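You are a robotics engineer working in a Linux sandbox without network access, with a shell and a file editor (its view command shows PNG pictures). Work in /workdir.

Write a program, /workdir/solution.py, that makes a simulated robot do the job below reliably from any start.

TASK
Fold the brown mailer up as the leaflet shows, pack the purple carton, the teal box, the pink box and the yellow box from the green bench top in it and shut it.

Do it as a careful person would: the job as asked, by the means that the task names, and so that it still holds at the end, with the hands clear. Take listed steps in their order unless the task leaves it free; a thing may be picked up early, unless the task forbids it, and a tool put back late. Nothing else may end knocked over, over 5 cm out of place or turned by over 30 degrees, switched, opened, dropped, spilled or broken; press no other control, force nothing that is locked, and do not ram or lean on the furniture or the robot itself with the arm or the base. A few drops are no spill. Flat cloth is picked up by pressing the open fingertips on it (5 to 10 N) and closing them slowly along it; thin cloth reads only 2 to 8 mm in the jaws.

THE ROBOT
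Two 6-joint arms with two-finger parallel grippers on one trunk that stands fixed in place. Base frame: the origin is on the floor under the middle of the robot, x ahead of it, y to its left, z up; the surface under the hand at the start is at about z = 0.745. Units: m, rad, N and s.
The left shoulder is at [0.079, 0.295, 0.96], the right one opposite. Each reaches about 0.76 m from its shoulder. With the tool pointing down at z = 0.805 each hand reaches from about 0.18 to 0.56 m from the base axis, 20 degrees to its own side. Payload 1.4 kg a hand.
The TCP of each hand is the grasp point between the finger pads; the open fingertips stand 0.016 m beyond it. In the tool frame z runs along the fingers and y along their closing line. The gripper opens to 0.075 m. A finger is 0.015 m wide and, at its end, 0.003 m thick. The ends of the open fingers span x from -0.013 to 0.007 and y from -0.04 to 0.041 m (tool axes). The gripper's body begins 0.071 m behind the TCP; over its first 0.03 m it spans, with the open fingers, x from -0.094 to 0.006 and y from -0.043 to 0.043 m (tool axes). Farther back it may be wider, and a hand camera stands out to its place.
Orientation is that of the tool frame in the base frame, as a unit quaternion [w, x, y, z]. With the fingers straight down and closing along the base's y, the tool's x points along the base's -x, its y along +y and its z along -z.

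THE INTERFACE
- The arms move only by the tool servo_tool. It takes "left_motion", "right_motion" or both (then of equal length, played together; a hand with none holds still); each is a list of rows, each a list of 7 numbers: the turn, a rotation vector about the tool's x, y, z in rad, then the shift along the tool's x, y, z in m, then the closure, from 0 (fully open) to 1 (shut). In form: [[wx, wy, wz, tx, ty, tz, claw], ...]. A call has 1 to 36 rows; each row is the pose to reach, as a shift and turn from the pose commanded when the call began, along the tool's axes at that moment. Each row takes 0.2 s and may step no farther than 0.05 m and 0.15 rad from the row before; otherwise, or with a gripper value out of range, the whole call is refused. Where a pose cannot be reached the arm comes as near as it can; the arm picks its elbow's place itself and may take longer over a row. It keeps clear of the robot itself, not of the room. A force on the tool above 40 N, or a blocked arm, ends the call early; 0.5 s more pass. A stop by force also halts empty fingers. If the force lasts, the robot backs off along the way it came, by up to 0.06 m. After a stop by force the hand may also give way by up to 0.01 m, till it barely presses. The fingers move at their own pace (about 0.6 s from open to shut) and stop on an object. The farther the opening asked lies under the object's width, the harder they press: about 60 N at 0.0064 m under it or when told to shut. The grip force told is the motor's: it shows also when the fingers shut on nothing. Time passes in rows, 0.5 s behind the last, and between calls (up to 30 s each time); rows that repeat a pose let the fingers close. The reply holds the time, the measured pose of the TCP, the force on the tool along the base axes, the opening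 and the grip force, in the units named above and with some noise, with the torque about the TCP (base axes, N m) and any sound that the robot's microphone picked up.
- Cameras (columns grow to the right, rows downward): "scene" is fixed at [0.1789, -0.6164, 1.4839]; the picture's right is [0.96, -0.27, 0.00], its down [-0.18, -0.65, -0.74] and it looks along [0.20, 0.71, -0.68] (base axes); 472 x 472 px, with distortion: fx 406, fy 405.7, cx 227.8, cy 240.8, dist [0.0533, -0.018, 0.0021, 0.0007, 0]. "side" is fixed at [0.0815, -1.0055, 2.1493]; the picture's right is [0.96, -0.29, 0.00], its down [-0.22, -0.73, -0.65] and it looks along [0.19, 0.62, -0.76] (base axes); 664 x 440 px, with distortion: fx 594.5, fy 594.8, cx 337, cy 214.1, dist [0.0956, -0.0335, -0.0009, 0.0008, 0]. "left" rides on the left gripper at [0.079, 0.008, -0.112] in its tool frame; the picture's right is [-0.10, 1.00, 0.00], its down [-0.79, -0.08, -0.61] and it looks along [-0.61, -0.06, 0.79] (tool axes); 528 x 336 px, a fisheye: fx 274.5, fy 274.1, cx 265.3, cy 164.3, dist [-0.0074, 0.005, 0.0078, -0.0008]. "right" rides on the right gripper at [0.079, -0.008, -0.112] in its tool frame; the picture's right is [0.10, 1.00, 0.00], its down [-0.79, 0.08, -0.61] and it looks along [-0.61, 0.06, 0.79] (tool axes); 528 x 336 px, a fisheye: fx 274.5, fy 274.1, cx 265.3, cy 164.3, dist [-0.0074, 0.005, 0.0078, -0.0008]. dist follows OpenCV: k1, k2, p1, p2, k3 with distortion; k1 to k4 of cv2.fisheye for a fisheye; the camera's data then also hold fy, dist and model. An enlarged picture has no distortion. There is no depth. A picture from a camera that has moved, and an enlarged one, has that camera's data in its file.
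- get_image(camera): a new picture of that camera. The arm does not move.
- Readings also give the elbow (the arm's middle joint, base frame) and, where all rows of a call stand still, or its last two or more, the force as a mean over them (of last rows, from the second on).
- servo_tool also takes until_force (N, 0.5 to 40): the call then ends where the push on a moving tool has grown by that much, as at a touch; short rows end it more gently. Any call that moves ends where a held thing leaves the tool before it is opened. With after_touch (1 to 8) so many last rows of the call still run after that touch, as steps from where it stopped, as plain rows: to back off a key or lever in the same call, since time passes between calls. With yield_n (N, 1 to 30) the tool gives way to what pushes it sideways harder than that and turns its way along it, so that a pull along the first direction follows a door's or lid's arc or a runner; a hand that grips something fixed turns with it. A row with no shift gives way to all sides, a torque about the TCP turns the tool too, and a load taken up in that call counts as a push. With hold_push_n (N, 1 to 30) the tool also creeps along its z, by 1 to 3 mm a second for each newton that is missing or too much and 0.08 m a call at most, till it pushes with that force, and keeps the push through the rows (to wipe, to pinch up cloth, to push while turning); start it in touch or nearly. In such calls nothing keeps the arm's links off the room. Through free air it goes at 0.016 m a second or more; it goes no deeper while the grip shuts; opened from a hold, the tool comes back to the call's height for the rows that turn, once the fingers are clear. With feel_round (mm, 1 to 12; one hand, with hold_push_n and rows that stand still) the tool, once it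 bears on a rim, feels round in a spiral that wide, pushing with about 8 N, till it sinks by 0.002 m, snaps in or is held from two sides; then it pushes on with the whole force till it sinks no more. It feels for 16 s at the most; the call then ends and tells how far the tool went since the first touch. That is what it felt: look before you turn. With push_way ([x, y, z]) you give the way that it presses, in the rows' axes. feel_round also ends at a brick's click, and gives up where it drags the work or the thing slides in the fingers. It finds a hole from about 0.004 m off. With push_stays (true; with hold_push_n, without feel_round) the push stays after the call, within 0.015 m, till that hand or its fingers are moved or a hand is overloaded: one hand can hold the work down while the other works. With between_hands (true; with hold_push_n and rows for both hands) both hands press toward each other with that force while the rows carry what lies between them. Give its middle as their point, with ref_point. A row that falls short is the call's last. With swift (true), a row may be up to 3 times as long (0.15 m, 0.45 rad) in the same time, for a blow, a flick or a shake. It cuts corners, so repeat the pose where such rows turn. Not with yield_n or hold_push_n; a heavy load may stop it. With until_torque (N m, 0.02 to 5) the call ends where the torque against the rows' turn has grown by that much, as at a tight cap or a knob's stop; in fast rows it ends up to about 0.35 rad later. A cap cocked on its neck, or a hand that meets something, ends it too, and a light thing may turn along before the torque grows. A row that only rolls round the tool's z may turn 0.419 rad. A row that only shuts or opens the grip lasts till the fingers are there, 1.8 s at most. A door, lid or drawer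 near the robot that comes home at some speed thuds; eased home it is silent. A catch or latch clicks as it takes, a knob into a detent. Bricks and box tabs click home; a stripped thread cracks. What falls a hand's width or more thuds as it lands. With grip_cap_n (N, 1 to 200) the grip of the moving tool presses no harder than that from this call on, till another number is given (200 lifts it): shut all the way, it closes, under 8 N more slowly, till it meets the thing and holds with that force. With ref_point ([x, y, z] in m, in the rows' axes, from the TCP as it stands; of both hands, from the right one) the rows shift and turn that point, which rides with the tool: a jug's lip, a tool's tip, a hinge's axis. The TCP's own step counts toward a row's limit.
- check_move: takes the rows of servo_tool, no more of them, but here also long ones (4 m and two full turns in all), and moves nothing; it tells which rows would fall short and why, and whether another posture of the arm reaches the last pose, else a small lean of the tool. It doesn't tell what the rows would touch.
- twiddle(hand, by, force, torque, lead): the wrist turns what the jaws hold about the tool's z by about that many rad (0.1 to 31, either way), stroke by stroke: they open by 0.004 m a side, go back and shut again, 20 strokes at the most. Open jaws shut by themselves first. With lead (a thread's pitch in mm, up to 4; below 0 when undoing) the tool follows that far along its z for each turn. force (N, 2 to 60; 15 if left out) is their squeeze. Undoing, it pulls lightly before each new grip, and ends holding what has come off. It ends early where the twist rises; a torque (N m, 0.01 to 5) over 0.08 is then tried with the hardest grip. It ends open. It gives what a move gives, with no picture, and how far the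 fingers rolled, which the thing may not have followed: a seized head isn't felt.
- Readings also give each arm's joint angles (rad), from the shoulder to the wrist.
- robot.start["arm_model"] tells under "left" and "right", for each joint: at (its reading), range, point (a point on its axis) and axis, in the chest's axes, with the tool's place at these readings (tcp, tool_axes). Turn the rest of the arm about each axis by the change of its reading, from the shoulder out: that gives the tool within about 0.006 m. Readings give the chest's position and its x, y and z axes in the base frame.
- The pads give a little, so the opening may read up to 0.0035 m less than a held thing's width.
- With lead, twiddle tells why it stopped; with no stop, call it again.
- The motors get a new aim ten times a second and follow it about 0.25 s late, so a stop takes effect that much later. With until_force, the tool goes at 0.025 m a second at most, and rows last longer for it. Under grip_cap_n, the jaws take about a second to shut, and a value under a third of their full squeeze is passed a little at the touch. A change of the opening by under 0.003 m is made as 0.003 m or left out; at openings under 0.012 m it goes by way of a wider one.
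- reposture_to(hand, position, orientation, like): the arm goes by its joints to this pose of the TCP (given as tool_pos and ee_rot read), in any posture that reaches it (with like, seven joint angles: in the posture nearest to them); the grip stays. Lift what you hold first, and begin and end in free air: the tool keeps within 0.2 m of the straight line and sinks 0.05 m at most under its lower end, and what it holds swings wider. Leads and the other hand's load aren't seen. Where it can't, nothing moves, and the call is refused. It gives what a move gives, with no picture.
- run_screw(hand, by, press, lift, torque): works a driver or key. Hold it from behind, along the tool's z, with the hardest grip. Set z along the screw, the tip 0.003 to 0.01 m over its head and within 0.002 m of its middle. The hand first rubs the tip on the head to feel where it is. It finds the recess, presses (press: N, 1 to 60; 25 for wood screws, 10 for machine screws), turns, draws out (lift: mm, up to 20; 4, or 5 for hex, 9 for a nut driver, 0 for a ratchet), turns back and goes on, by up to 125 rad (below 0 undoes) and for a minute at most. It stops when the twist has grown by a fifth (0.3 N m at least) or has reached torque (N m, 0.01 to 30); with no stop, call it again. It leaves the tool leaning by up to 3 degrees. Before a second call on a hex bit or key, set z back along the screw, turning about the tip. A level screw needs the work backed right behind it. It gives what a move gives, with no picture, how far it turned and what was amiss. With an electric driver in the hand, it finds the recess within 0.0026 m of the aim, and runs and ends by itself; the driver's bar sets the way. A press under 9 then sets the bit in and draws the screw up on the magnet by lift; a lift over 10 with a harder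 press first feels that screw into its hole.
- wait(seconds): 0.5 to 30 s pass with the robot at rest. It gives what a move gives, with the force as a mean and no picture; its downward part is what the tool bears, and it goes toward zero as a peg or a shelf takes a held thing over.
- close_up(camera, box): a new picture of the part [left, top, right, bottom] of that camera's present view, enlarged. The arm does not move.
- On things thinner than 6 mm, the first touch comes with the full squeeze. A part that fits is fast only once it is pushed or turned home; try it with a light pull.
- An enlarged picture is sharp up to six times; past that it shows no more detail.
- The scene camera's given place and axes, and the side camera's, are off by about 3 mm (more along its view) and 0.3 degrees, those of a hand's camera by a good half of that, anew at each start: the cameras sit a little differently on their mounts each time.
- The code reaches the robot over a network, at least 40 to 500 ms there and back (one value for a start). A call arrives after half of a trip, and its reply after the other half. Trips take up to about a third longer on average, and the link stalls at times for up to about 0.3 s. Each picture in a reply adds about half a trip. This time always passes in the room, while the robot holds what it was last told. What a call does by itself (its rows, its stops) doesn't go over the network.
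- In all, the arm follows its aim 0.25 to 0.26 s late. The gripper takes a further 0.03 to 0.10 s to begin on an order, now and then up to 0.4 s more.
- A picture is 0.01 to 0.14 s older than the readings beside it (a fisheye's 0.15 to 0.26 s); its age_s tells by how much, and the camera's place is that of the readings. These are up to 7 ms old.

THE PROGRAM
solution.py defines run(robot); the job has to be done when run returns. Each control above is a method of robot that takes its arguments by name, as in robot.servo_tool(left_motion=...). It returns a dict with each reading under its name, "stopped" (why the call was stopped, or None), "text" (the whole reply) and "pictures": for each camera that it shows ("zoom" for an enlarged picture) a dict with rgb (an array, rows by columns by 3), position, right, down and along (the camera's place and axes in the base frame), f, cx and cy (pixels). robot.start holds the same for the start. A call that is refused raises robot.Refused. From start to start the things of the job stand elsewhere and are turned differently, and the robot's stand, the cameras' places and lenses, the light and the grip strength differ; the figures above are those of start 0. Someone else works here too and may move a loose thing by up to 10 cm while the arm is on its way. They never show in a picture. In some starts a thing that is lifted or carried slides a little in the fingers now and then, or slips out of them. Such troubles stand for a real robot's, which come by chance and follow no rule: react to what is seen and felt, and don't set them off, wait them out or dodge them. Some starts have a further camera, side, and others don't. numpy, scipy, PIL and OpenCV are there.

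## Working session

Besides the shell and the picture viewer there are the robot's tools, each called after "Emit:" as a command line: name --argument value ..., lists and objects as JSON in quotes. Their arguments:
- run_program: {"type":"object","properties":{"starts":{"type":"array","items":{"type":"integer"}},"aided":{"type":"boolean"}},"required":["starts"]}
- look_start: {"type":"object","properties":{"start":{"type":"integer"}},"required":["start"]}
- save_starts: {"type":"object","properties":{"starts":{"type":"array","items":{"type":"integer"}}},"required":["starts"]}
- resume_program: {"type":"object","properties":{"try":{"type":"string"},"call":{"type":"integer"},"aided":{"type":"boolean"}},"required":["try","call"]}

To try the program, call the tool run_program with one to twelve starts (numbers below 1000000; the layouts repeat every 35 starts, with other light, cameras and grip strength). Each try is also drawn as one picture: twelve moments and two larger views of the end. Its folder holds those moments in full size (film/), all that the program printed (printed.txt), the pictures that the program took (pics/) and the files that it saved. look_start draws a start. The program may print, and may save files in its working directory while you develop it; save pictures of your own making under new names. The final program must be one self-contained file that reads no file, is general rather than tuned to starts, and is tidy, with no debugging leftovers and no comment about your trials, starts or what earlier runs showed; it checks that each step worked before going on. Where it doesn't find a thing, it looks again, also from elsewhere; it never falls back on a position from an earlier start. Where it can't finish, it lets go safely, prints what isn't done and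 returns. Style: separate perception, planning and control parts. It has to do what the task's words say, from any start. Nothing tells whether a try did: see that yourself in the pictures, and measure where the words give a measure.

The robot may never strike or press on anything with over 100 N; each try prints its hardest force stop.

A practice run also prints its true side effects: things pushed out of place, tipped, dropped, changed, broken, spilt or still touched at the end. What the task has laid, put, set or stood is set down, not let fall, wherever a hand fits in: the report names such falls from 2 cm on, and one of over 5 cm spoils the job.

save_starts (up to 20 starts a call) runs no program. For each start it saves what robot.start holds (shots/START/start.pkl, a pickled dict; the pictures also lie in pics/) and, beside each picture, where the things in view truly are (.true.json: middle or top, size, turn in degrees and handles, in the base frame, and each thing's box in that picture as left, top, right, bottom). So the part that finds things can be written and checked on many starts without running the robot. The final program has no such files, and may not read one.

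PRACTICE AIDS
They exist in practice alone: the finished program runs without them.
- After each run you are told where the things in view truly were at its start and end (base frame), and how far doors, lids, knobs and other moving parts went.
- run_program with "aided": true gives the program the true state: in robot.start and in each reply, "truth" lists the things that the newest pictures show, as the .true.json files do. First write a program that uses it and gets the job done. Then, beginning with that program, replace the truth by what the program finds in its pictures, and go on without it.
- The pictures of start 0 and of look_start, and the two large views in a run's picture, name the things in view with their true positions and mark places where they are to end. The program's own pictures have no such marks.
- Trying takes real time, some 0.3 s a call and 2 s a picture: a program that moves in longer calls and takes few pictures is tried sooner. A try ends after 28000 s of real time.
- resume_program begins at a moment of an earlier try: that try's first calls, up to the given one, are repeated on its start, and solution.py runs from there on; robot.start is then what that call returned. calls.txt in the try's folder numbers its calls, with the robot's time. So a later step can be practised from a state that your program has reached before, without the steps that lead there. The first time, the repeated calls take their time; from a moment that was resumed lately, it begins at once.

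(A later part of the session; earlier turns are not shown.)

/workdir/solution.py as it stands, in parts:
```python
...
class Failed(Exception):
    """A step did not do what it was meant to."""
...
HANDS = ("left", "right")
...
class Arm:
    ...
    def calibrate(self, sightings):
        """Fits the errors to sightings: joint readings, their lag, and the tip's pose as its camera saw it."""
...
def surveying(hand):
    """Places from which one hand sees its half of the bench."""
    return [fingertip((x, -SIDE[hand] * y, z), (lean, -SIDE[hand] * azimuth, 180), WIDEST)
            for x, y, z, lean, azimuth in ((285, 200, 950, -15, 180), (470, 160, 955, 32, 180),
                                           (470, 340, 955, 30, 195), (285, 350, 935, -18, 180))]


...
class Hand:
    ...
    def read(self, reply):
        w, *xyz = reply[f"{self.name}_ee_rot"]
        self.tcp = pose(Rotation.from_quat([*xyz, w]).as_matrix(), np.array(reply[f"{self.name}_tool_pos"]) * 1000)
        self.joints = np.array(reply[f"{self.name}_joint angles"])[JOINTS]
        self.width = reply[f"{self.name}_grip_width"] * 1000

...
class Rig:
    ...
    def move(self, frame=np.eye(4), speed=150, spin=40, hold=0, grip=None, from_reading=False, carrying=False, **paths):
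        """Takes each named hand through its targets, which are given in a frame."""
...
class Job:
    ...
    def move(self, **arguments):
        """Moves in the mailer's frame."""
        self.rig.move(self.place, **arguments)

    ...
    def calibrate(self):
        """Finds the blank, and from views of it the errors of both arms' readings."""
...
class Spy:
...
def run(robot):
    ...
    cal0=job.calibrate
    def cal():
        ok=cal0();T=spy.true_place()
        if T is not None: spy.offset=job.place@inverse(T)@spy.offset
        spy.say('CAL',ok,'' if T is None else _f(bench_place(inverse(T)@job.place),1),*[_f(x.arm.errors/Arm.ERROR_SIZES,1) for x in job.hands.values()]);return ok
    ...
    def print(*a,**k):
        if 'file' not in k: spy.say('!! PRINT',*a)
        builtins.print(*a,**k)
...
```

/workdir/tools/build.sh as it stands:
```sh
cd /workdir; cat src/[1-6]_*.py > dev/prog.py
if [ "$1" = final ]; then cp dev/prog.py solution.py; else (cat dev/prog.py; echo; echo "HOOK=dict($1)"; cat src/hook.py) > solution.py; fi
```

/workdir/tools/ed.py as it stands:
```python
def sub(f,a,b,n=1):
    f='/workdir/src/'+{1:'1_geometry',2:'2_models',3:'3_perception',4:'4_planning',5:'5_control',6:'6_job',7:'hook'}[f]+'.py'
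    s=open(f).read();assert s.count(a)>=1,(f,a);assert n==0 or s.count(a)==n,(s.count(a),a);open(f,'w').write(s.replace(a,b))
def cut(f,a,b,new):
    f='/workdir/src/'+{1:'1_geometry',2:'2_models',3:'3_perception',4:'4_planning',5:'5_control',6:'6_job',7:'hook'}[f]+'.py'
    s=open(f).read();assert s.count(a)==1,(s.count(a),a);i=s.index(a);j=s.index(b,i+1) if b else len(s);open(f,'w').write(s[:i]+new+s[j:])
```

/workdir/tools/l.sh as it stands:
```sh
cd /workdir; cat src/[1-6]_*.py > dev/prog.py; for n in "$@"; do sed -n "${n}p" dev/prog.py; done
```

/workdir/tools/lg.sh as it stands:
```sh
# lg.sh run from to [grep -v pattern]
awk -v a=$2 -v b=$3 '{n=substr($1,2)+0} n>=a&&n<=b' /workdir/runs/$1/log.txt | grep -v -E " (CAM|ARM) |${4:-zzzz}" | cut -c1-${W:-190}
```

```bash
cd /workdir; cat src/3_perception.py
```

```text
# ======================================================================================
# Perception
# ======================================================================================

# Colours as log(red / green) and log(blue / green), less the bench top's values in that camera.
COLOURS = {"bench": (0, 0), "card": (.36, -.14), "grey": (.2, .1), "floor": (.31, .02), "wood": (.62, -.45),
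           "purple": (.44, .6), "teal": (-.42, .12), "pink": (.52, .2), "yellow": (.33, -.75)}


def tint_of(rgb):
    logs = np.log(cv2.GaussianBlur(rgb.astype(np.float32), (0, 0), 0.8) + 5)
    return np.dstack([logs[..., 0] - logs[..., 1], logs[..., 2] - logs[..., 1]])


def bench_tint(rgb):
    """A camera's tint of the bench: the one at which bench, card and grey all have their peaks."""
    tints, edges = tint_of(rgb).reshape(-1, 2), np.arange(-1, 1.01, .02)
    counts = np.histogram2d(*tints.T, bins=[edges, edges])[0].astype(np.float32)
    counts = np.log(cv2.GaussianBlur(counts, (0, 0), 1.2) + 3)
    score = sum(weight * np.roll(counts, -np.round(np.array(COLOURS[name]) / .02).astype(int), (0, 1))
                for name, weight in (("bench", 2), ("card", 1), ("grey", 1)))
    return edges[list(np.unravel_index(score.argmax(), score.shape))] + .01


def sample(image, pixels, outside=0.0):
    pixels = np.float32(np.clip(pixels, -9, 9999))
    flat = pixels.reshape(-1, 2)
    rows = np.pad(flat, ((0, -len(flat) % 512), (0, 0))).reshape(-1, 512, 2)
    values = cv2.remap(image, rows, None, cv2.INTER_LINEAR, borderValue=outside)
    return values.ravel()[:len(flat)].reshape(pixels.shape[:-1])


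def camera_pose(picture):
    axes = np.column_stack([picture["right"], picture["down"], picture["along"]])
    return pose(Rotation.from_matrix(axes).as_matrix(), np.array(picture["position"]) * 1000)


class Lens:
    """How a camera maps points to pixels."""

    def __init__(self, picture):
        self.height, self.width = picture["rgb"].shape[:2]
        self.focal = np.array([picture["f"], picture.get("fy", picture["f"])])
        self.centre = np.array([picture["cx"], picture["cy"]])
        self.fisheye = picture.get("model") == "fisheye"
        self.distortion = picture.get("dist")

    def project(self, points):
        """The pixels of points that are given in the camera's frame."""
        if self.fisheye:
            radius = length(points[..., :2])[..., None] + 1e-9
            angle = np.arctan2(radius, points[..., 2:])
            bent = angle * np.polyval([*self.distortion[::-1], 1], np.minimum(angle ** 2, 2))
            return points[..., :2] / radius * bent * self.focal + self.centre
        plane = points[..., :2] / np.maximum(points[..., 2:], 20)
        if self.distortion is not None:
            k1, k2, p1, p2, k3 = self.distortion
            square = np.minimum((plane ** 2).sum(-1, keepdims=True), 2)
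            plane = (plane * (np.polyval([k3, k2, k1, 1], square) + 2 * plane @ [[p2], [p1]]) + square * [p2, p1])
        return plane * self.focal + self.centre


class View:
    """A picture with its camera's true pose, and for each pixel the share of each colour."""

    def __init__(self, picture, place, tint):
        self.lens, self.place, self.rgb = Lens(picture), place, picture["rgb"]
        tints = tint_of(self.rgb) - np.float32(tint)
        on_bench_top = length(tints) < .09
        if on_bench_top.mean() > .05:
            tints -= np.median(tints[on_bench_top], axis=0)
        gaps = np.array([((tints - np.float32(colour)) ** 2).sum(2) for colour in COLOURS.values()])
        weights = np.exp((gaps.min(0) - gaps) / .008)
        self.share = dict(zip(COLOURS, weights / weights.sum(0)))
        self.warmth = tints[..., 0] - .4 * tints[..., 1]
        self.light = self.rgb.sum(2).astype(np.float32) + 15
        usual = np.average(self.light, weights=self.share["bench"] + 1e-3)
        self.share["label"] = (self.share["grey"] + self.share["floor"]) * np.clip(4 * self.light / usual - 4, 0, 1)

    def project(self, points, place=None):
        return self.lens.project(carried(inverse(self.place if place is None else place), points))

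    def pixel_size(self, point):
        return length(point - self.place[:3, 3]) / self.lens.focal[0]

    def card_evidence(self):
        return 1.15 * self.share["card"] - 0.85 * self.share["bench"] - 0.15

    def box_evidence(self, box):
        """For the box's colour and its white label, neutral where fingers may hide it, else against."""
        share = self.share
        own, dull = share[box.colour], share["grey"] + share["floor"]
        if box.colour == "yellow":      # blurred into label or bench, it looks like a thin line of card
            own = own + .7 * (share["card"] + share["wood"]) * (cv2.GaussianBlur(share["card"], (0, 0), 4) < .55)
        return 2.3 * own + dull + .4 * share["label"] - 1

    def dark_lines(self, pixel_size):
        """How much darker than the card around it each pixel is."""
        light, card, wide = self.light, self.share["card"], 4 / pixel_size
        around = cv2.GaussianBlur(card, (0, 0), wide)
        plain = cv2.GaussianBlur(light * card, (0, 0), wide) / (around + 1e-3) + 1
        darker = np.log(plain / cv2.GaussianBlur(light, (0, 0), 1.2 / pixel_size))
        return np.clip(darker, 0, .3) * np.clip(4 * around - 1.8, 0, 1)


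class Overlap:
    """Scores outlines by the evidence that they cover in a view, in square mm at the object."""

    def __init__(self, view, evidence, centre, finest):
        self.view, size = view, view.pixel_size(centre)
        self.scale = min(1, size / finest)
        self.evidence = cv2.resize(evidence, None, fx=self.scale, fy=self.scale, interpolation=cv2.INTER_AREA)
        self.pixel_area = (size / self.scale) ** 2

    def mask(self, points, counts=None):
        """The pixels inside outlines of so many points each; without counts, inside their hull."""
        pixels = (self.view.project(points) + .5) * self.scale - .5
        pixels = np.int32(np.round(np.clip(pixels, -2000, 3000) * 16))
        mask = np.zeros(self.evidence.shape, np.uint8)
        for outline in [cv2.convexHull(pixels)] if counts is None else np.split(pixels, np.cumsum(counts)[:-1]):
            cv2.fillPoly(mask, [outline], 1, cv2.LINE_8, 4)
        return mask

    def score(self, points, counts=None):
        mask = self.mask(points, counts)
        return cv2.mean(self.evidence, mask)[0] * cv2.countNonZero(mask) * self.pixel_area


def climb(score, start, steps, halvings):
    """Pattern search for the values near the start with the highest score."""
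    best, top, steps = np.array(start, float), score(start), np.array(steps, float)
    for _ in range(halvings + 1):
        for _ in range(8):
            before = best
            for move in np.diag(steps):
                for trial in (best + move, best - move):
                    value = score(trial)
                    if value > top:
                        best, top = trial, value
                        break
            if best is before:
                break
            value = score(2 * best - before)
            if value > top:
                best, top = 2 * best - before, value
        steps /= 2
    return best


def bench_grid(xs, ys):
    return np.stack(np.meshgrid(xs, ys, [BENCH_HEIGHT], indexing="ij"), -1)[:, :, 0]


def search_mailer(views, angles, yaws):
    """The mailer's rough place, from a search over the whole bench."""
    grid = bench_grid(np.arange(230, 600, 18), np.arange(-260, 340, 18)).reshape(-1, 3)
    maps = [cv2.GaussianBlur(view.card_evidence(), (0, 0), 8 / view.pixel_size(Arm.CENTRE)) for view in views]
    surface, found = folded(SURFACE, angles)[::2], []
    for yaw in yaws:
        points = grid[:, None] + surface @ on_bench(0, 0, yaw)[:3, :3].T
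        scores = sum(sample(image, view.project(points)).mean(1) for view, image in zip(views, maps))
        found.append((scores.max(), *grid[scores.argmax(), :2], yaw))
    return on_bench(*max(found)[1:])


OUTLINE_COUNTS = [len(outline) for outline in OUTLINES.values()]


def fit_mailer(views, place, angles, unsure):
    """Refines the mailer's place and the angles in `unsure`, each within its range.

    Also returns how badly the result agrees with the pictures: the share of it that shows bench.
    """
    centre, names = place[:3, 3], list(unsure)
    overlaps = [Overlap(view, view.card_evidence(), centre, 1.4) for view in views]
    lines = [view.dark_lines(view.pixel_size(centre)) for view in views]
    low, high = np.array([unsure[name] for name in names], float).reshape(-1, 2).T
    expected = np.r_[bench_place(place), np.clip([angles.get(name, 0) for name in names], low, high)]

    def state(values):
        return on_bench(*values[:3]), {**angles, **dict(zip(names, values[3:]))}

    def score(values):
        if (values[3:] < low).any() or (values[3:] > high).any():
            return -np.inf
        where, folds = state(values)
        points = carried(where, folded(OUTLINES, folds))
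        total = sum(overlap.score(points, OUTLINE_COUNTS) for overlap in overlaps) - np.abs(values - expected).sum()
        if any(name in FLUTED_EDGES for name in names):
            edges = carried(where, folded(FLUTED_EDGES, folds))
            total += 70 * sum(sample(image, view.project(edges)).sum() for view, image in zip(views, lines))
        return total

    values = expected.copy()
    for steps, halvings in (((12, 12, 4, 8), 2), ((3, 3, 1, 3), 3)):
        values = climb(score, values, [*steps[:3], *[steps[3]] * len(names)], halvings)
        for index in range(3, len(values)) if halvings == 2 else ():
            trials = [np.r_[values[:index], angle, values[index + 1:]]
                      for angle in np.arange(low[index - 3], high[index - 3], 3)]
            values = max([values, *trials], key=score)
    place, angles = state(values)
    surface = carried(place, folded(SURFACE, angles))
    bench, card = [sum(sample(view.share[name], view.project(surface)).sum() for view in views)
                   for name in ("bench", "card")]
    return place, angles, (bench + 1) / (bench + card + 1)


def aim_camera(view, blank):
    """Turns and shifts a camera until the flat blank roughly lies where the picture shows it."""
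    overlap = Overlap(view, view.card_evidence(), blank[:3, 3], 3)
    points = carried(blank, folded(OUTLINES, {}))

    def change(values):
        axes, eye = rotation(np.radians(values[:3])), view.place[:3, 3]
        return pose(axes, eye - axes @ eye + values[3:])

    values = climb(lambda v: overlap.score(carried(change(v), points), OUTLINE_COUNTS) - 20 * np.abs(v).sum(),
                   np.zeros(6), (2, 2, 2, 8, 8, 8), 2)
    return inverse(change(values)) @ view.place


def fit_camera(view, blank, place, looseness):
    """A camera's pose from the flat blank's border, or None where too little of that is seen."""
    points, normals = carried(blank, BORDER + Z * CARD / 2), BORDER_NORMALS @ blank[:3, :3].T
    points[:, 2] -= np.sign(((place[:3, 3] - points) * normals).sum(1)) * CARD / 2
    prior, so_far = np.diag(1 / (looseness * np.repeat([10, .05], 3)) ** 2), np.zeros(6)
    for reach in (20, 12, 8, 5, 4, 3):
        pixels = view.project(points, place)
        across = unit(view.project(points + np.cross(Z, normals), place) - pixels)[:, ::-1] * (1, -1)
        across *= np.sign((across * (view.project(points + normals, place) - pixels)).sum(1))[:, None]
        offsets = np.arange(-reach - 3, reach + 3.1, .5)
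        lines = pixels[:, None] + across[:, None] * offsets[:, None]
        warmth = sample(view.warmth, lines)
        drop = warmth[:, :-8] - warmth[:, 8:]
        drop *= (sample(view.share["card"], lines[:, :-8]) > .1) & (sample(view.share["bench"], lines[:, 8:]) > .3)
        offsets = offsets[4:-4]
        peak = (drop * (1 - .3 * np.abs(offsets) / reach)).argmax(1)
        height = drop[np.arange(len(peak)), peak]
        weights = np.clip(drop - height[:, None] / 2, 0, None) * (np.abs(offsets - offsets[peak, None]) < 3)
        seen = height > .18
        if seen.sum() < 70:
            return None
        misses = (weights @ offsets)[seen] / weights.sum(1)[seen]
        nudges = [pose(rotation(nudge[3:]), nudge[:3]) for nudge in np.eye(6) * 1e-4]
        slopes = np.array([((view.project(points, place @ nudge) - pixels) * across).sum(1)[seen] / 1e-4
                           for nudge in nudges]).T
        step, stiffness = np.zeros(6), prior * (reach if reach > 8 else .1)
        for scale in (1, .25, .25, .25, .25):
            left = misses - slopes @ step
            trust = 1 / (1 + (left / (reach * scale)) ** 2)
            step = np.linalg.solve(slopes.T @ (slopes * trust[:, None]) + stiffness,
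                                   slopes.T @ (trust * misses) - stiffness @ so_far)
        place, so_far = place @ pose(rotation(step[3:]), step[:3]), so_far + step
    return place if np.median(np.abs(left)) < .6 else None


def top_view(views, colours, grid):
    """The highest share of some colours that any view shows at each point of a grid."""
    return np.max([sample(sum(view.share[name] for name in colours), view.project(grid)) for view in views], axis=0)


def measure_bench(views):
    """The bench's front edge, the foot of the leaflet that stands on it, and its left end."""
    xs, ys = np.arange(100, 900, 5), np.arange(-150, 750, 5)
    green = cv2.blur(top_view(views, ["bench"], bench_grid(xs, ys)), (3, 3)) > .7
    front = np.percentile([xs[column][0] for column in green.T if column.any()], 20)
    back = np.median([xs[column][-1] for column in green.T[(ys > -120) & (ys < 100)] if column.any()] or [front + 480])
    left = np.median([ys[row][-1] for row in green[(xs > front + 30) & (xs < 600)] if row.any()])
    return Bench(front, back, left)


def search_box(views, box, near=None, reach=150):
    """Where a patch of the box's colour lies on bench or card, if one does."""
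    xs, ys = np.arange(120, 840, 3), np.arange(-600, 700, 3)
    if near is not None:
        xs, ys = near[0] + np.arange(-reach - 60, reach + 60, 3), near[1] + np.arange(-reach - 60, reach + 60, 3)
    grid = bench_grid(xs, ys)
    colour = cv2.GaussianBlur(top_view(views, [box.colour], grid + Z * box.size[2] * .8), (0, 0), 6)
    ground = cv2.blur(top_view(views, ["bench", "card"], grid), (41, 41))
    score = colour * np.clip(4 * ground - .6, 0, 1)
    row, column = np.unravel_index(score.argmax(), score.shape)
    return grid[row, column] if score[row, column] > .04 else None


def fit_box(views, box, point, height, yaw=None):
    """The place of a box near a point, or None where its outline does not fit. A yaw narrows the search."""
    evidence = [view.box_evidence(box) for view in views]
    overlaps = [Overlap(view, image, point, .7) for view, image in zip(views, evidence)]

    def score(values):
        corners = carried(on_bench(*values, height), box.corners)
        return sum(overlap.score(corners) for overlap in overlaps)

    trials = itertools.product(point[0] + np.arange(-36, 37, 12), point[1] + np.arange(-36, 37, 12), (0, 45, 90, 135))
    trials = sorted(trials, key=score)[-5:] if yaw is None else [(*point[:2], yaw)]
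    rough = [climb(score, trial, (6, 6, 12), 1) for trial in trials]
    place = on_bench(*climb(score, max(rough, key=score), (2, 2, 4), 3), height)
    inside = carried(place, np.array(list(itertools.product(np.linspace(-.48, .48, 13), np.linspace(-.48, .48, 9),
                                                            (.2, .95)))) * box.size)
    pixels = [view.project(inside) for view in views]
    own = max(sample(view.share[box.colour], where).mean() for view, where in zip(views, pixels))
    match = max(sample(image, where, -1).mean() for image, where in zip(evidence, pixels))
    return place if own > .08 and match > .2 else None
```

```bash
cd /workdir; sed -n 128,184p src/6_job.py; sed -n 333,449p src/6_job.py; sed -n '/---- Packing/,$p' src/6_job.py
```

```text
    # ---- Finding things --------------------------------------------------------------

    def survey(self):
        for _ in range(3):
            if self.calibrate():
                break
        else:
            raise Failed("the flat mailer was not found")
        views = []
        for postures in zip(*[surveying(hand) for hand in HANDS]):
            self.rig.move(**{hand: [posture] for hand, posture in zip(HANDS, postures)}, speed=220, hold=1)
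            views += [self.eyes.whole(hand) for hand in HANDS]
        self.bench = measure_bench(views)
        self.calibrate_fixed_cameras()
        for box in self.boxes.values():
            if not self.locate(box, views):
                self.find(box)

    def calibrate(self):
        """Finds the blank, and from views of it the errors of both arms' readings."""
        self.rig.move(**{hand: surveying(hand)[:1] for hand in HANDS}, hold=1)
        views = [self.eyes.whole(camera) for camera in (*HANDS, *self.eyes.fixed)]
        blank = search_mailer(views, {}, np.arange(-180, 180, 10))
        blank = fit_mailer(views, blank, {}, {})[0]
        sightings = {hand: [] for hand in HANDS}
        for postures in zip(*[[watching(hand), *calibrating(hand, blank), watching(hand)] for hand in HANDS]):
            self.rig.move(**{hand: [posture] for hand, posture in zip(HANDS, postures)}, speed=200, hold=1)
            for name, hand in self.hands.items():
                view = self.eyes.whole(name)
                camera = fit_camera(view, blank, aim_camera(view, blank) if len(sightings[name]) < 3 else view.place, 1)
                if camera is not None:
                    seen = camera @ inverse(view.place) @ hand.tip @ hand.arm.mount(hand.arm.errors)
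                    sightings[name].append((hand.joints, hand.lag, seen))
                    hand.arm.calibrate(sightings[name])
        self.place, good = blank, True
        for name, hand in self.hands.items():
            kept = sightings[name]
            if len(kept) >= 7:
                misses = hand.arm.calibrate(kept)
                kept = list(itertools.compress(kept, misses < max(2.5, 2.5 * np.median(misses))))
            if len(kept) < 7 or hand.arm.calibrate(kept).max() > 6:
                hand.arm.errors, good = 0 * hand.arm.errors, False
        return good

    def calibrate_fixed_cameras(self):
        """Corrects the fixed cameras against the blank, and gives up those that see too little of it."""
        cameras, self.eyes.fixed = self.eyes.fixed, {}
        self.look(HANDS)
        self.rig.move(**{hand: surveying(hand)[-1:] for hand in HANDS}, speed=220)
        self.eyes.fixed = cameras
        for camera in list(cameras):
            view = self.eyes.close(camera, carried(self.place, BORDER))
            place = fit_camera(view, self.place, aim_camera(view, self.place), .3)
            if place is None:
                del cameras[camera]
            else:
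                cameras[camera] = place @ inverse(view.place) @ cameras[camera]

    def slide_blank(self):
        goal = self.bench.for_front

        def there():
            distance, angle = apart(self.place, goal)
            nearer = carried(goal - self.place, FRONT_EDGE)[0]      # the pushing hand needs room before the trunk
            return distance < 12 and angle < 6 and nearer < 15

        def stroke():
            end = next_slide(self.place, goal, self.bench)
            paths = {name: sliding(hand.arm, self.place, end, self.bench) for name, hand in self.hands.items()}
            self.rig.move(**{hand: [path[0].shifted(z=80), path[0].shifted(z=22)] for hand, path in paths.items()})
            self.rig.move(**{hand: [path[0].shifted(z=7), path[0].relaxed(), path[0].relaxed().pressing(-3 * Z), path[0]]
                             for hand, path in paths.items()}, speed=40, hold=1)
            self.rig.move(**paths, speed=60)
            self.rig.move(**{hand: [path[-1].shifted(z=1).pressing(-2 * Z), path[-1].shifted(z=15), path[-1].shifted(z=70)]
                             for hand, path in paths.items()}, speed=100)
            self.place = between(self.place, end, .8)
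            self.look(HANDS)

        self.until(there, stroke, "the blank would not slide into place", 14, {})

    def raise_front_wall(self):
        unsure, pushed = {"front": (-2, 110)}, []

        def attempt():
            if self.angles["front"] < (18 if pushed else 8):
                pushed.clear()
                self.slide_blank()
                self.lift_front_edge()
            else:
                pushed.append(True)
                self.push_front_wall()
            self.look(HANDS, unsure)

        self.look(HANDS)
        self.until(lambda: self.angles["front"] > 62, attempt, "the front wall does not stand", 9, unsure)

    def lift_front_edge(self):
        """Pinches the front wall between its crease and its edge, and tips it up."""
        self.rig.move(right=[resting("right")], speed=220)
        self.move(left=[spanning_front(0, WIDEST, height=height) for height in (70, 20, 14)])
        self.move(left=[spanning_front(0, WIDEST, height=6)], speed=50, hold=1)
        self.move(left=[spanning_front(0, WIDEST, height=5)], from_reading=True, hold=1)
        self.move(left=[spanning_front(0, WIDEST, *forces) for forces in ((0, 0), (2, 0), (4, 2), (11, 7), (11, 7), (16, 2))],
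                  speed=20, hold=1)
        self.move(left=[spanning_front(0, FRONT_DEPTH + 3, 16, 2).opened(FRONT_DEPTH - 6)], hold=6, grip=12)
        span = self.hands["left"].width
        self.move(left=[spanning_front(angle, span, 18, -min(4, angle / 6)).opened(span - 6)
                        for angle in np.linspace(7, 33, 4)], spin=41, hold=1)
        self.move(left=[spanning_front(angle, span, 18).opened(span - 6) for angle in (33, 26, 20)], spin=9)
        self.move(left=[spanning_front(20, span + 1, 16).opened(WIDEST), spanning_front(20, WIDEST, 2),
                        spanning_front(20, WIDEST, height=10), spanning_front(13, WIDEST, height=25),
                        spanning_front(0, WIDEST, height=70)], spin=23, speed=80, grip=200)
        self.angles["front"] = 12

    def push_front_wall(self):
        """The left hand holds the base down while the right pushes the wall well past upright."""
        start = min(self.angles["front"], 60)

        def target_at(angle, extra):
            force = np.interp(angle, (30, 55, 75, 143), (3.5, 3.5, 5.5, 6.5)) + extra
            return front_push(angle, force * np.clip((angle - start) / (10 + .8 * start), 0, 1))

        def holder(push):
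            return HOLDING_DOWN.pressing(-.7 * push.force * (1, 1, 0) - 14 * Z)

        ready = front_push(start, 0).shifted(y=-19, z=3)
        self.move(left=[HOLDING_DOWN.shifted(z=90), HOLDING_DOWN.shifted(z=24)], right=[resting("right").moved(inverse(self.place))])
        self.move(left=[HOLDING_DOWN.shifted(z=7), HOLDING_DOWN, HOLDING_DOWN.pressing(-3 * Z), holder(ready)], speed=40, hold=1)
        self.move(right=[ready.shifted(z=85), ready.shifted(z=22)])
        self.move(right=[ready], speed=50, hold=1)
        self.rig.settle("right")
        self.move(right=[front_push(start, 0).shifted(y=-3)], speed=50)
        extra = self.push_over("right", target_at, [start, *[a for a in (40, 65, 85, 105, 125, 143) if a > start + 10]], holder)
        self.rig.wait(12)
        path = [front_push(angle, max(0, (6.5 + extra) * (angle - 88) / 55)) for angle in (135, 125, 115, 105, 95, 85, 75)]
        self.move(right=path, left=[holder(target) for target in path], speed=40, hold=1)
        self.move(right=[path[-1].backed(70), resting("right").moved(inverse(self.place))])
        self.move(left=[HOLDING_DOWN.pressing(-2 * Z), HOLDING_DOWN.shifted(z=15), HOLDING_DOWN.shifted(z=110)], speed=120)
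        self.angles["front"] = 82

    def raise_back_wall(self):
        unsure = {"front": (45, 110), "back": (-3, 100)}

        def attempt():
            self.turn_back_wall()
            self.look(HANDS, unsure)

        self.until(lambda: self.angles["back"] > 52, attempt, "the back wall does not stand", 3, unsure)

    def turn_back_wall(self):
        """The right hand props the blank up, and the left takes the back wall and turns it over."""
        start, front = self.bench.for_back, self.angles["front"]
        self.rig.move(left=[resting("left")])
        self.grasp("right", front_hold(front), 40, (1, 5), 55)
        self.rig.move(start, right=[front_hold(front).shifted(z=3)], speed=80)
        self.rig.move(propped(start, 24), right=[front_hold(front - 5.5)], speed=100, spin=29, hold=1)
        try:
            self.rig.move(propped(start, 24), left=[back_hold(0, 20, -185, 95).opened(60), back_hold(0).opened(60)], hold=1)
            self.shut("left", (1, 8))
        except Failed:
            self.release("left", 60)
            self.rig.move(start, right=[front_hold(front)], speed=100, spin=29)
            self.place = start
            raise
        self.release("right", 40, 35)
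        self.rig.move(left=[back_turn(start, angle) for angle in np.linspace(0, 138, 19)[1:]], speed=80, spin=29, hold=1)
        self.rig.wait(15)
        self.place = on_bench(420, start[1, 3], -88)
        self.move(left=[back_hold(angle).pressing(-(1 + (angle - 85) / 27) * Z) for angle in (125, 110, 95, 85)],
                  spin=23, hold=1)
        self.release("left", 30, 60)
        self.angles["back"] = 68

    # ---- The ears and side walls -----------------------------------------------------
    # ---- Packing ---------------------------------------------------------------------

    def pack(self):
        distance, angle = apart(self.place, self.bench.for_packing)
        if distance > 20 or angle > 10:
            self.hold_wall("right", self.bench.for_packing)
            self.release("right")
        for name in PACKING:
            box = self.boxes[name]
            self.until(lambda: box.packed, lambda: self.pack_box(box), f"the {name} is not in the mailer", 6)
        self.rig.move(left=[resting("left")], speed=220)

    def pack_box(self, box):
        arm, others = self.hands["left"].arm, self.others(box)
        choices = [(arm.margins([box.place @ grasp])[0], index) for index, grasp in enumerate(packing_grasps(box))
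                   if can_take(arm, [box.place], grasp, self.bench, others, .06)[0]]
        if not choices:
            return self.park(box)
        if max(choices)[1]:
            box.place = box.place @ turn_about(np.zeros(3), Z, 180)
        grasp = packing_grasps(box)[0]
        if not self.hover("left", box, grasp):
            return None
        goal = Target(packed_pose(box) @ self.pick("left", box, grasp, grasp, box.size[1]))
        try:
            self.lower_in(box, goal)
        except Slipped:
            self.carrier = None
            print(f"The {box.name} has slipped.")
        self.move(left=[over(goal, 105).opened(WIDEST)], hold=1)
        point = search_box([self.eyes.whole("left")], box, self.place[:2, 3], 40)
        box.packed = point is not None and (np.abs(carried(inverse(self.place), point)[:2]) < (85, 55)).all()
        if box.packed and box.name in NUDGES:
            self.nudge(*nudging(box))
        self.move(left=[beside(goal).shifted(x=-35, z=25)], speed=200)
        return None if box.packed else self.find(box)

    def lower_in(self, box, goal):
        """Carries a box to the mailer, looks where that is now, and sets the box down in it."""
        start, waiting = self.hands["left"].aim, beside(goal).moved(self.place)
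        low = carrying_height(box, waiting.tip, self.others(box))
        self.rig.move(left=[start.shifted(z=low), waiting.shifted(z=low + 5 + (start.tip - waiting.tip)[2, 3])],
                      speed=130, hold=1, carrying=True)
        self.look(["right"])
        self.move(right=[resting("right").moved(inverse(self.place))], speed=220)
        self.move(left=[beside(goal), over(goal, 80)], speed=130, hold=1, carrying=True)
        for aside in ((0, 0), (5 * np.sign(PACKING[box.name][0]), -5), (0, -9)):
            place = goal.shifted(*aside)
            self.move(left=[over(place, 30)], speed=70, hold=1, carrying=True)
            self.rig.settle("left")
            if self.touch_down("left", place.moved(self.place)) < 8:
                break
        self.leave_box("left", 9)

    def nudge(self, start, end):
        self.move(left=[over(start, 90), over(start, 25)], hold=1)
        self.rig.settle("left")
        self.move(left=[start], speed=50, hold=1)
        on_top = (self.hands["left"].tip - self.hands["left"].aim.tip)[2, 3] > 5        # then they drag the box
        self.move(left=[end.pressing((2 if on_top else .4) * unit((end.tip - start.tip)[:3, 3]))], speed=30, hold=2)
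        self.move(left=[end.shifted(z=12) if on_top else end.toward(start, .4)], speed=50)
        self.move(left=[over(self.aim("left"), 90)])

    # ---- The lid ---------------------------------------------------------------------

    def shut_lid(self):
        unsure, gaps = {"lid": (-20, 95), "tuck": (-20, 150)}, []

        def attempt():
            if self.angles["lid"] < 58:
                self.fold_wings()
                self.put_tuck_in()
            else:
                self.move(right=[lid_press(90, 0, gap) for gap in (150, 55)])
            gaps.append(self.press_lid(min(14 + 4 * len(gaps), 22)))
            self.look(HANDS, unsure)

        self.look(HANDS, unsure)
        self.until(lambda: gaps and gaps[-1] < 3.5 and self.angles["lid"] > 79, attempt, "the lid is not shut", 7, unsure)

    def fold_wings(self):
        """Folds both wings in. The left hand ends pinching its wing against the lid, and holds that tipped."""
        lid = self.angles["lid"] * (self.angles["lid"] > 16)
        if lid == 0:
            self.hold_wall("left", self.bench.for_lid)
            self.pinch_wings(["right"], lid)
            self.release("left")
            self.move(right=[self.aim("right").pressing(-5 * Z)], hold=1)
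            self.look(["left"], {"lid": (-12, 12)})
            self.pinch_wings(["left"], lid)
        else:
            self.pinch_wings(HANDS, lid)
            self.place = self.bench.for_lid
            self.move(left=[wing_pinch(lid).mirrored()], right=[wing_pinch(lid)], speed=40, spin=17, hold=2)
        unfolding = [wing_push(angle, lid, max(0, (angle - 97) / 53)) for angle in range(165, 70, -15)]
        self.move(left=[self.aim("left").pressing(-3 * Z)], right=[self.aim("right").relaxed()])
        self.move(right=unfolding, speed=50)
        self.move(right=[unfolding[-1].backed(70)])
        tipping = [wing_pinch(angle).mirrored().pressing(-2.5 * Z) for angle in np.linspace(lid, LID_TIPPED, 7)]
        self.rig.move(right=[watching("right")], speed=220)
        self.move(left=tipping[1:], speed=50, spin=17, hold=1)
        self.angles["lid"] = LID_TIPPED

    def pinch_wings(self, hands, lid):
        """Folds a wing flat against the lid and pinches both. Two hands that do so steady each other."""
        def each(targets):
            return {hand: for_hand(hand, targets)[hand] for hand in hands}

        start = 60 * (min(self.angles[f"{hand} wing"] for hand in hands) > 80)
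        ready = wing_push(start, lid, 0, 28).opened(0)
        self.rig.move(**{hand: [resting(hand).opened(0)] for hand in hands}, speed=220)
        self.move(**each([ready.backed(45), ready]))
        self.move(**each([wing_push(angle, lid) for angle in range(start, 151, 15)]), speed=60, hold=1)
        self.move(**each([wing_pinch(lid)]), hold=3, grip=200)
        for hand in hands:
            if not 3.2 < self.hands[hand].width < 8:
                raise Failed(f"the {hand} wing is not folded")
            self.angles[f"{hand} wing"] = 104

    def put_tuck_in(self):
        for _ in range(3):
            self.look(["right"], {"lid": (LID_TIPPED - 10, LID_TIPPED + 10), "tuck": (-20, 120)})
            if self.fold_tuck():
                return self.guide_tuck()
            print("Trying again: the tuck is not folded.")
            free = self.aim("right").relaxed().opened(WIDEST)
            self.move(right=[free, free, free.shifted(z=90), free.shifted(170, 0, 90)], grip=200)
        raise Failed("the tuck does not fold")

    def fold_tuck(self):
        """Folds the tuck and squeezes it toward the lid. Tells whether the two make a wedge in the jaws."""
        right, pinch, start = self.hands["right"], self.aim("left"), np.clip(self.angles["tuck"], 0, 70)

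        def target_at(angle, extra):
            return tuck_push(angle, np.interp(angle - start, (0, 15, 105), (0, 2.8, 4.2)) + extra)

        def holder(push):
            moment = push.torque + np.cross((push.tip - pinch.tip)[:3, 3], push.force)
            return Target(pinch.tip, 0, pinch.force - .7 * push.force * (1, 1, 0), -.8 * moment * X)

        ready = tuck_push(start, 0, 16)
        self.move(right=[ready.shifted(170, 0, 15), ready])
        self.move(right=[tuck_push(start, 0, 4)], speed=50)
        self.push_over("right", target_at, [start, *[angle for angle in (40, 75, 105) if angle > start + 10]], holder)
        if apart(right.tip, right.aim.tip)[0] > 22:
            return False
        self.move(right=[astride_tuck(LID_TIPPED, 48, 5).opened(28)], left=[pinch], hold=7, grip=14)
        self.angles["tuck"] = 55
        return 32 < right.width < 58

    def guide_tuck(self):
        """Both hands lower the lid till the tuck is behind the front wall. The right one ends on the lid.

        Jaws that went on squeezing would drive the wedge out, so they stay as they are and are pressed on it."""
        right, span, lids = self.hands["right"], self.hands["right"].width, np.linspace(LID_TIPPED, LID_TUCKED, 5)
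        aside = (self.tip("left") - wing_pinch(LID_TIPPED).mirrored().tip)[:3, 3]
        pinches = [wing_pinch(lid).mirrored().shifted(*aside).moved(self.place).opened(12 * (lid > 62)) for lid in lids]
        pushed_back = (self.tip("right") - astride_tuck(LID_TIPPED, span).tip)[1, 3]
        self.place = self.place @ shift(y=pushed_back)

        def on_wedge(lid, force):
            return astride_tuck(lid, span, force).moved(self.place).opened(span - .7)

        self.rig.move(left=pinches, right=[on_wedge(lid, 6) for lid in lids], speed=40, spin=17, hold=2)
        if (right.tip - on_wedge(LID_TUCKED, 0).tip)[2, 3] > 7:
            self.rig.move(right=[on_wedge(LID_TUCKED + further, 6) for further in (9, 9, 9, 2)], speed=40, spin=17, hold=1)
        free = pinches[-1].opened(16)
        self.rig.move(left=[free, free, free.backed(45)], speed=40)
        self.rig.move(left=[free.backed(80), resting("left")])
        self.move(right=[lid_press(lid, 3, 0, slope, span + wider, span / 2 / sind(32.5))
                         for lid, slope, wider in ((71, 28, 4), (72, 20, 10), (73, 8, 18), (74, 0, WIDEST))],
                  speed=40, spin=17, hold=1, grip=200)

    def press_lid(self, force):
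        """Presses the lid home. Returns how far above its shut place the finger came to rest."""
        self.move(right=[lid_press(80, 3), lid_press(90, 5), lid_press(90, force)], speed=40, spin=17, hold=2)
        gap = (self.tip("right") - self.aim("right").tip)[2, 3]
        self.move(right=[lid_press(90, 0, height) for height in (0, 15, 120)])
        self.angles.update({"lid": 90, "tuck": 90})
        return gap


def run(robot):
    job = Job(robot)
    steps = job.steps()
    for index, (_, step) in enumerate(steps):
        try:
            step()
        except (Failed, robot.Refused) as failure:
            print(f"Stopped: {failure}. Not done: {'; '.join(name for name, _ in steps[index:])}.")
            try:
                job.let_go()
            except (Failed, robot.Refused) as further:
                print(f"The hands could not be taken clear: {further}.")
            return
    print("The mailer is folded, packed and shut.")
```

```bash
cd /workdir; grep -E "slipped|left the tool" runs/08[0-7]*/log.txt | grep -v "086_start51" | cut -c1-170 | head -20; grep -hE "!! PRINT" runs/08[1-7]*/log.txt | sed -E 's/.*PRINT //; s/row [0-9]+/row N/; s/(purple carton|teal box|pink box|yellow box)/BOX/' | cut -c1-90 | sort | uniq -c | sort -rn; sed -n 1,62p src/4_planning.py; sed -n 93,199p src/4_planning.py
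```

```text
runs/081_start10/log.txt:#549 1018s !! stopped in row 8 (right hand): the held thing left the tool; the commanded pose is now the measured one
runs/081_start12/log.txt:#552 1021s !! stopped in row 8 (right hand): the held thing left the tool; the commanded pose is now the measured one
runs/081_start2/log.txt:#561 1002s !! stopped in row 7 (right hand): the held thing left the tool; the commanded pose is now the measured one
runs/082_start31/log.txt:#532 1038s !! stopped in row 6 (right hand): the held thing left the tool; the commanded pose is now the measured one
runs/084_start30/log.txt:#549 969s !! stopped in row 8 (right hand): the held thing left the tool; the commanded pose is now the measured one
runs/085_start39/log.txt:#550 977s !! stopped in row 1 (right hand): the held thing left the tool; the commanded pose is now the measured one
runs/085_start42/log.txt:#609 1102s !! stopped in row 6 (right hand): the held thing left the tool; the commanded pose is now the measured one
     96 Trying again: the BOX is not in the jaws.
     26 Trying again: a pose is out of reach.
     12 Stopped in clear the boxes out of the way: the BOX could not be moved
      5 Trying again: the BOX could not be moved.
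      4 Trying again: the right side wall has not clicked home.
      4 Trying again: stopped in row N (left hand): the force on the tool passed its limit at 40 N
      4 Trying again: an arm fell short.
      2 Trying again: stopped in row N (right hand): the arm was blocked; the commanded pose is no
      1 Trying again: stopped in row N (right hand): the arm was blocked (hand on something outsid
      1 Traceback (most recent call last):
      1 Stopped in roll the side walls in: the right side wall is not locked
      1 Stopped in raise the back wall: a pose is out of reach
      1 Stopped in pack the boxes: the BOX is not in the mailer
      1 Stopped in fold the lid's flaps and shut it: the lid is not shut
      1 Stopped in clear the boxes out of the way: an arm fell short
# ======================================================================================
# Planning
# ======================================================================================

class Target:
    """A pose of the fingertips, the jaws' opening, and the force and torque to exert there."""

    def __init__(self, tip, opening=None, force=(0, 0, 0), torque=(0, 0, 0)):
        self.tip, self.opening = tip, opening
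        self.force, self.torque = np.array(force, float), np.array(torque, float)

    def pressing(self, force, at=(0, 0, 0)):
        """With a further force, at a point given in the tool's axes."""
        torque = np.cross(self.tip[:3, :3] @ at, force)
        return Target(self.tip, self.opening, self.force + force, self.torque + torque)

    def opened(self, opening):
        return Target(self.tip, opening, self.force, self.torque)

    def relaxed(self):
        return Target(self.tip, self.opening)

    def backed(self, distance):
        return Target(self.tip @ shift(z=-distance), self.opening)

    def shifted(self, x=0, y=0, z=0):
        return Target(shift(x, y, z) @ self.tip, self.opening)

    def moved(self, matrix):
        axes = matrix[:3, :3]
        return Target(matrix @ self.tip, self.opening, axes @ self.force, axes @ self.torque)

    def mirrored(self):
        flip = np.array([-1, 1, 1])
        tip = np.diag([*flip, 1]) @ self.tip @ np.diag([1, -1, 1, 1])
        return Target(tip, self.opening, flip * self.force, -flip * self.torque)

    def toward(self, other, share):
        return Target(between(self.tip, other.tip, share), other.opening,
                      self.force + share * (other.force - self.force),
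                      self.torque + share * (other.torque - self.torque))


def for_hand(hand, targets):
    """Targets on the mailer's right side, or their mirror images for the left hand."""
    return {hand: [target if hand == "right" else target.mirrored() for target in targets]}


def fingertip(point, attitude, opening=0):
    return Target(pose(leaning(*attitude), point), opening)


def behind(panel, angles, x, y, gap=0):
    """A point at a gap from the outer face of a panel."""
    return carried(panel_poses(angles)[panel], (x, y, -CARD / 2 - gap))


def inward(panel, angles):
    return panel_poses(angles)[panel][:3, 2]


def pushing(panel, angles, x, y, gap, attitude, force):
def calibrating(hand, blank):
    """Varied postures from which the hand's camera sees the flat blank."""
    x, y = np.clip(blank[:2, 3], (350, -50), (420, 80))
    side = -SIDE[hand]
    postures = [(0, 150, 900, 0, 0, 0), (100, 140, 840, -.5, -.3, 1.4), (-20, 170, 830, -.6, 0, 1.5),
                (60, 120, 830, 0, -.5, .7), (-30, 130, 850, 0, 0, -.1), (80, 180, 880, -.3, -.6, 0),
                (0, 190, 820, .15, -.1, 1.2), (40, 120, 860, -.7, -.2, .6)]
    return [Target(pose(rotation([rx * side, ry, 0]) @ rotation([0, 0, -rz * side]) @ leaning(0, 180, 180),
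                        (x + dx, y + side * dy, z)), 0) for dx, dy, z, rx, ry, rz in postures]


# ---- Moving the boxes ----------------------------------------------------------------

RELAY = (370, 15)           # where the right hand leaves a box for the left
HOVER = 85
# Balls around the open hand: x, y, z from the fingertips, and the radius.
HAND_HULL = np.array([(0, 38, 0, 6), (0, -38, 0, 6), (0, 50, -82, 14), (0, -50, -82, 14), (-85, 35, -94, 14),
                      (-85, -35, -94, 14), (89, 0, -126, 18), (-44, 0, -160, 42), (-44, 0, -200, 48)], float)


def box_grasp(box, lean, azimuth):
    """The tip's pose in a box's frame, with level jaws that lean toward an azimuth."""
    axes = leaning(lean, azimuth, 180)
    height = box.size[2] / 2 - 4 + 5 * abs(sind(lean))
    return pose(axes, np.append(axes[:2, 2] * 6, height))


def box_grasps(box):
    """All ways to take a box, best first: the grasp, the same once the jaws have squared it, its width."""
    choices = [(azimuth, twist, box.size[1], abs(twist)) for azimuth in (0, 180)
               for twist in ((0, -10, 10, -20, 20) if box.size[1] > 30 else (0, -15, 15, -30, 30))]
    if box.size[0] < WIDEST - 10:
        choices += [(azimuth, 0, box.size[0], box.size[0] / 2 - 10) for azimuth in (-90, 90)]
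    grasps = [(cost + .4 * abs(lean - 12), lean, azimuth, twist, width)
              for azimuth, twist, width, cost in choices for lean in (-38, -30, -20, -10, 0, 12, 22, 30, 38)]
    return [(box_grasp(box, lean, azimuth + twist), box_grasp(box, lean, azimuth), width)
            for _, lean, azimuth, twist, width in sorted(grasps)]


def hull_centres(tips):
    return tips[:, None, :3, 3] + HAND_HULL[:, :3] @ tips[:, :3, :3].swapaxes(1, 2)


def trunk_gaps(centres):
    return length(np.maximum((centres[..., [0, 2, 2]] - (180, 890, 800)) * (1, 1, -1), 0))


def can_stand(arm, tips, bench, others, margin):
    """For many tip poses: does the arm reach them, and the hand miss trunk, sill and other boxes?"""
    centres, radii = hull_centres(tips), HAND_HULL[:, 3]
    clear = (trunk_gaps(centres) > radii) & (trunk_gaps(hull_centres(arm.as_read(tips))) > radii - 10)
    clear &= centres[..., 1] + radii < bench.left - bench.SILL_DEPTH * (centres[..., 2] + radii > bench.SILL_UNDERSIDE)
    for box in others:
        beyond = np.abs(carried(inverse(box.place), centres) - Z * box.size[2] / 2) - box.size / 2
        clear &= length(np.maximum(beyond, 0)) > radii + 6
    return clear.all(1) & (arm.margins(tips) > margin)


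def can_take(arm, places, grasp, bench, others, margin):
    """For many places of a box: can the hand come down to this grasp on it?"""
    tips = np.array(places).reshape(-1, 4, 4) @ grasp
    return np.all([can_stand(arm, tips @ shift(z=-back), bench, others, margin) for back in (0, 40, HOVER)], axis=0)


def plan_transfer(arm, box, bench, others, places):
    """The best grasp that takes a box to one of the places, which come in order of preference."""
    places = np.array(places).reshape(-1, 4, 4)
    turns = np.abs(wrapped(np.degrees(np.arctan2(places[:, 1, 0], places[:, 0, 0])) - bench_place(box.place)[2]))
    plans = []
    for rank, (grasp, squared, width) in enumerate(box_grasps(box)):
        if len(plans) < 12 and can_take(arm, [box.place], grasp, bench, others, .15)[0]:
            for index in np.flatnonzero(can_take(arm, places, squared, bench, others, .15) & (turns < 140))[:20]:
                way = np.array([between(box.place @ squared, places[index] @ squared, share)
                                for share in np.linspace(0, 1, 9)])
                lifted = shift(z=carrying_height(box, places[index], others)) @ way
                if can_stand(arm, shift(z=20) @ way, bench, [], .1).all() and arm.margins(lifted).min() > .1:
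                    plans.append((rank + 60 * index / len(places), rank, grasp, squared, width, places[index]))
                    break
    return min(plans)[2:] if plans else None


def is_free(spot, box, others):
    return all(length(other.place[:2, 3] - spot) > box.radius + other.radius + 5 for other in others)


def parking_places(arm, box, bench, others):
    """Places at the bench's left end, clear of the folding, from which the box can be packed."""
    row = bench.parking_row
    spots = [(x, row + y) for y in (0, 30, 60, -30, -60) for x in np.arange(max(bench.front + 50, 300), bench.back + 50, 10)
             if (y >= 0 or x > 520) and is_free((x, row + y), box, others)]
    places = [on_bench(x, y, yaw) for x, y in sorted(spots, key=lambda spot: spot[0] + 2 * abs(spot[1] - row))
              for yaw in sorted(range(-165, 181, 15), key=lambda yaw: abs(sind(yaw - 20)))]
    for margin in (.25, .12):
        usable = np.any([can_take(arm, places, grasp, bench, others, margin) for grasp in packing_grasps(box)], axis=0)
        if usable.sum() > 5:
            break
    return list(itertools.compress(places, usable))


def stopovers(box, others, blank_flat):
    """Places where a box can be put down, to be taken in another way or by the other hand."""
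    spots = [RELAY, (RELAY[0] + 40, RELAY[1])] if blank_flat else sorted(
        itertools.product(range(300, 561, 30), range(320, 461, 35)), key=lambda spot: length(np.subtract(spot, 400)))
    return [on_bench(*spot, yaw) for spot in spots if blank_flat or is_free(spot, box, others)
            for yaw in range(-180, 180, 15)]
```

```bash
cd /workdir; grep -E "Traceback|Stopped in (pack|fold|raise)" runs/08[1-7]*/log.txt | cut -c1-150; W=170 sh tools/lg.sh 087_start51 95 110 zzz; echo;  W=170 sh tools/lg.sh 087_start64 410 428 zzz; echo; W=170 sh tools/lg.sh 087_start65 388 404 zzz
```

```text
runs/081_start5/log.txt:#568 1106s !! PRINT Stopped in fold the lid's flaps and shut it: the lid is not shut
runs/082_start30/log.txt:#472 807s !! PRINT Stopped in pack the boxes: the purple carton is not in the mailer
runs/085_start43/log.txt:#227 397s !! PRINT Stopped in raise the back wall: a pose is out of reach
runs/085_start43/log.txt:#229 399s !! PRINT Traceback (most recent call last):
runs/085_start43/log.txt:Traceback (most recent call last):
runs/085_start43/log.txt:Traceback (most recent call last):
#95 122s travel r(347 18 94)e(-2 -0 -2) | 
#97 123s BOX purple True (360 -208 74) d(-0.7 1.5 0.0) 
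#98 125s transfer r(331 24 11)e(1 -1 -1) | pu(264 -212 14 -14 0)
#100 126s JAWS purple False seen [None] true (-29 91 3) 
#101 131s transfer r(331 24 11)e(1 -1 -2) | 
#102 134s transfer r(347 18 94)e(-2 8 3) | 
#102 134s !! PRINT Trying again: the purple carton is not in the jaws.
#103 134s let_go l(-200 -2 185)e(3 -2 2) r(347 18 94)e(-1 1 3) | 
#104 135s let_go l(-200 -2 185)e(3 -2 2) | 
#105 136s let_go r(359 13 153)e(-2 8 5) | 
#106 139s let_go r(479 -47 185)e(1 -1 -2) | 
#107 144s travel r(347 18 94)e(-2 -1 -2) | 
#109 144s BOX purple True (263 -209 77) d(1.5 2.1 0.0) 
#110 147s travel r(342 -78 94)e(1 -0 3) | 

#410 756s travel l(-428 148 83)e(1 -3 1) | 
#412 757s BOX teal True (590 443 15) d(2.0 3.0 -0.0) 
#413 760s pack_box l(-441 182 6)e(1 0 2) | te(637 391 8 -73 0)
#414 761s pack_box l(-441 182 6)e(1 0 3) | 
#415 762s pack_box l(-441 182 6)e(0 -0 3) | 
#417 763s JAWS teal False seen [None] true (-34 69 -179) 
#418 768s pack_box l(-441 182 6)e(-1 -2 1) | 
#419 771s pack_box l(-431 148 83)e(-2 4 2) | 
#419 771s !! PRINT Trying again: the teal box is not in the jaws.
#420 772s let_go l(-431 148 83)e(-1 -1 -0) r(367 -97 185)e(3 1 1) | 
#421 773s let_go l(-424 123 138)e(-2 5 5) | 
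#422 776s let_go l(-313 -108 185)e(1 2 3) | 
#423 776s let_go r(367 -97 185)e(3 2 1) | 
#424 780s travel l(-431 148 83)e(2 -0 2) | 
#426 781s BOX teal True (638 387 -165) d(-1.5 1.6 -1.0) 
#427 783s travel l(-376 198 83)e(4 -1 -5) | 

#389 730s BOX purple True (299 438 29) d(3.5 -0.6 -0.5) 
#390 732s pack_box l(-438 -103 11)e(2 -1 -2) | pu(314 379 14 -65 0)
#391 733s pack_box l(-438 -103 11)e(0 4 3) | 
#392 734s pack_box l(-438 -103 11)e(2 -1 -1) | 
#394 736s JAWS purple False seen [None] true (17 59 176) 
#395 741s pack_box l(-438 -103 11)e(2 -2 -3) | 
#396 744s pack_box l(-429 -118 94)e(-5 11 5) | 
#396 744s !! PRINT Trying again: the purple carton is not in the jaws.
#397 744s let_go l(-429 -118 94)e(-0 4 5) r(171 -77 230)e(-3 2 -0) | 
#398 746s let_go l(-423 -129 153)e(-4 11 6)r(3 2 -0) | 
#399 748s let_go l(-319 -101 185)e(1 4 -1) | 
#400 751s let_go r(361 -89 185)e(1 0 -3) | 
#401 753s travel l(-437 -104 95)e(-0 1 -2) | 
#403 754s BOX purple True (315 378 25) d(1.7 -0.7 -0.5) 
#404 757s travel l(-370 -101 94)e(2 1 2) | 
```

```bash
cd /workdir; python3 - <<'E'
import sys; sys.path.insert(0,'tools')
from ed import *
sub(6,'''        for _ in range(3):
            if self.calibrate():
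                break
        else:
            raise Failed("the flat mailer was not found")
''','''        if not any(self.calibrate(vantage) for vantage in (0, 1, 3, 0)):
            raise Failed("the flat mailer was not found")
''')
sub(6,'''    def calibrate(self):
        """Finds the blank, and from views of it the errors of both arms' readings."""
        self.rig.move(**{hand: surveying(hand)[:1] for hand in HANDS}, hold=1)
''','''    def calibrate(self, vantage):
        """Finds the blank from one of the surveying places, and from views of it the errors of both arms' readings."""
        self.rig.move(**{hand: [surveying(hand)[vantage]] for hand in HANDS}, hold=1)
''')
sub(6,'''        except (Failed, robot.Refused) as failure:
            print(f"Stopped: {failure}. Not done''','''        except Exception as failure:        # whatever has gone wrong, the hands must let go
            print(f"Stopped: {failure}. Not done''')
sub(7,'''    def cal():
        ok=cal0();''','''    def cal(*a):
        ok=cal0(*a);''')
E
grep -n "calibrate" tools/dry2.py | head; sh tools/l.sh; timeout 500 python3 -u tools/dry2.py 3 | grep -v "the tuck" | head -2; sh tools/build.sh final; python3 -c "import ast;ast.parse(open('solution.py').read())"; python3 -m pyflakes solution.py 2>&1 | head; awk 'length>125' solution.py | wc -l; wc solution.py; grep -n "open(\|pickle\|truth" solution.py | head
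```

```text
3 [52, 113, 122, 60, 132, 138, 158] 516 [180. 670. 655.] piLyeLteRteLpuRpuL [ 300  440 -150] [ 550  440 -165] [390 440  15] [470 440  15] puLteLpiLyeL fold the lid's flaps and shut it: the lid is not shut
('near left j5', 'turn_back_wall:1847/attempt:1834') 1 [(0.18, 3)]
python3.13: No module named pyflakes
5
  2219  12732 112138 solution.py
```

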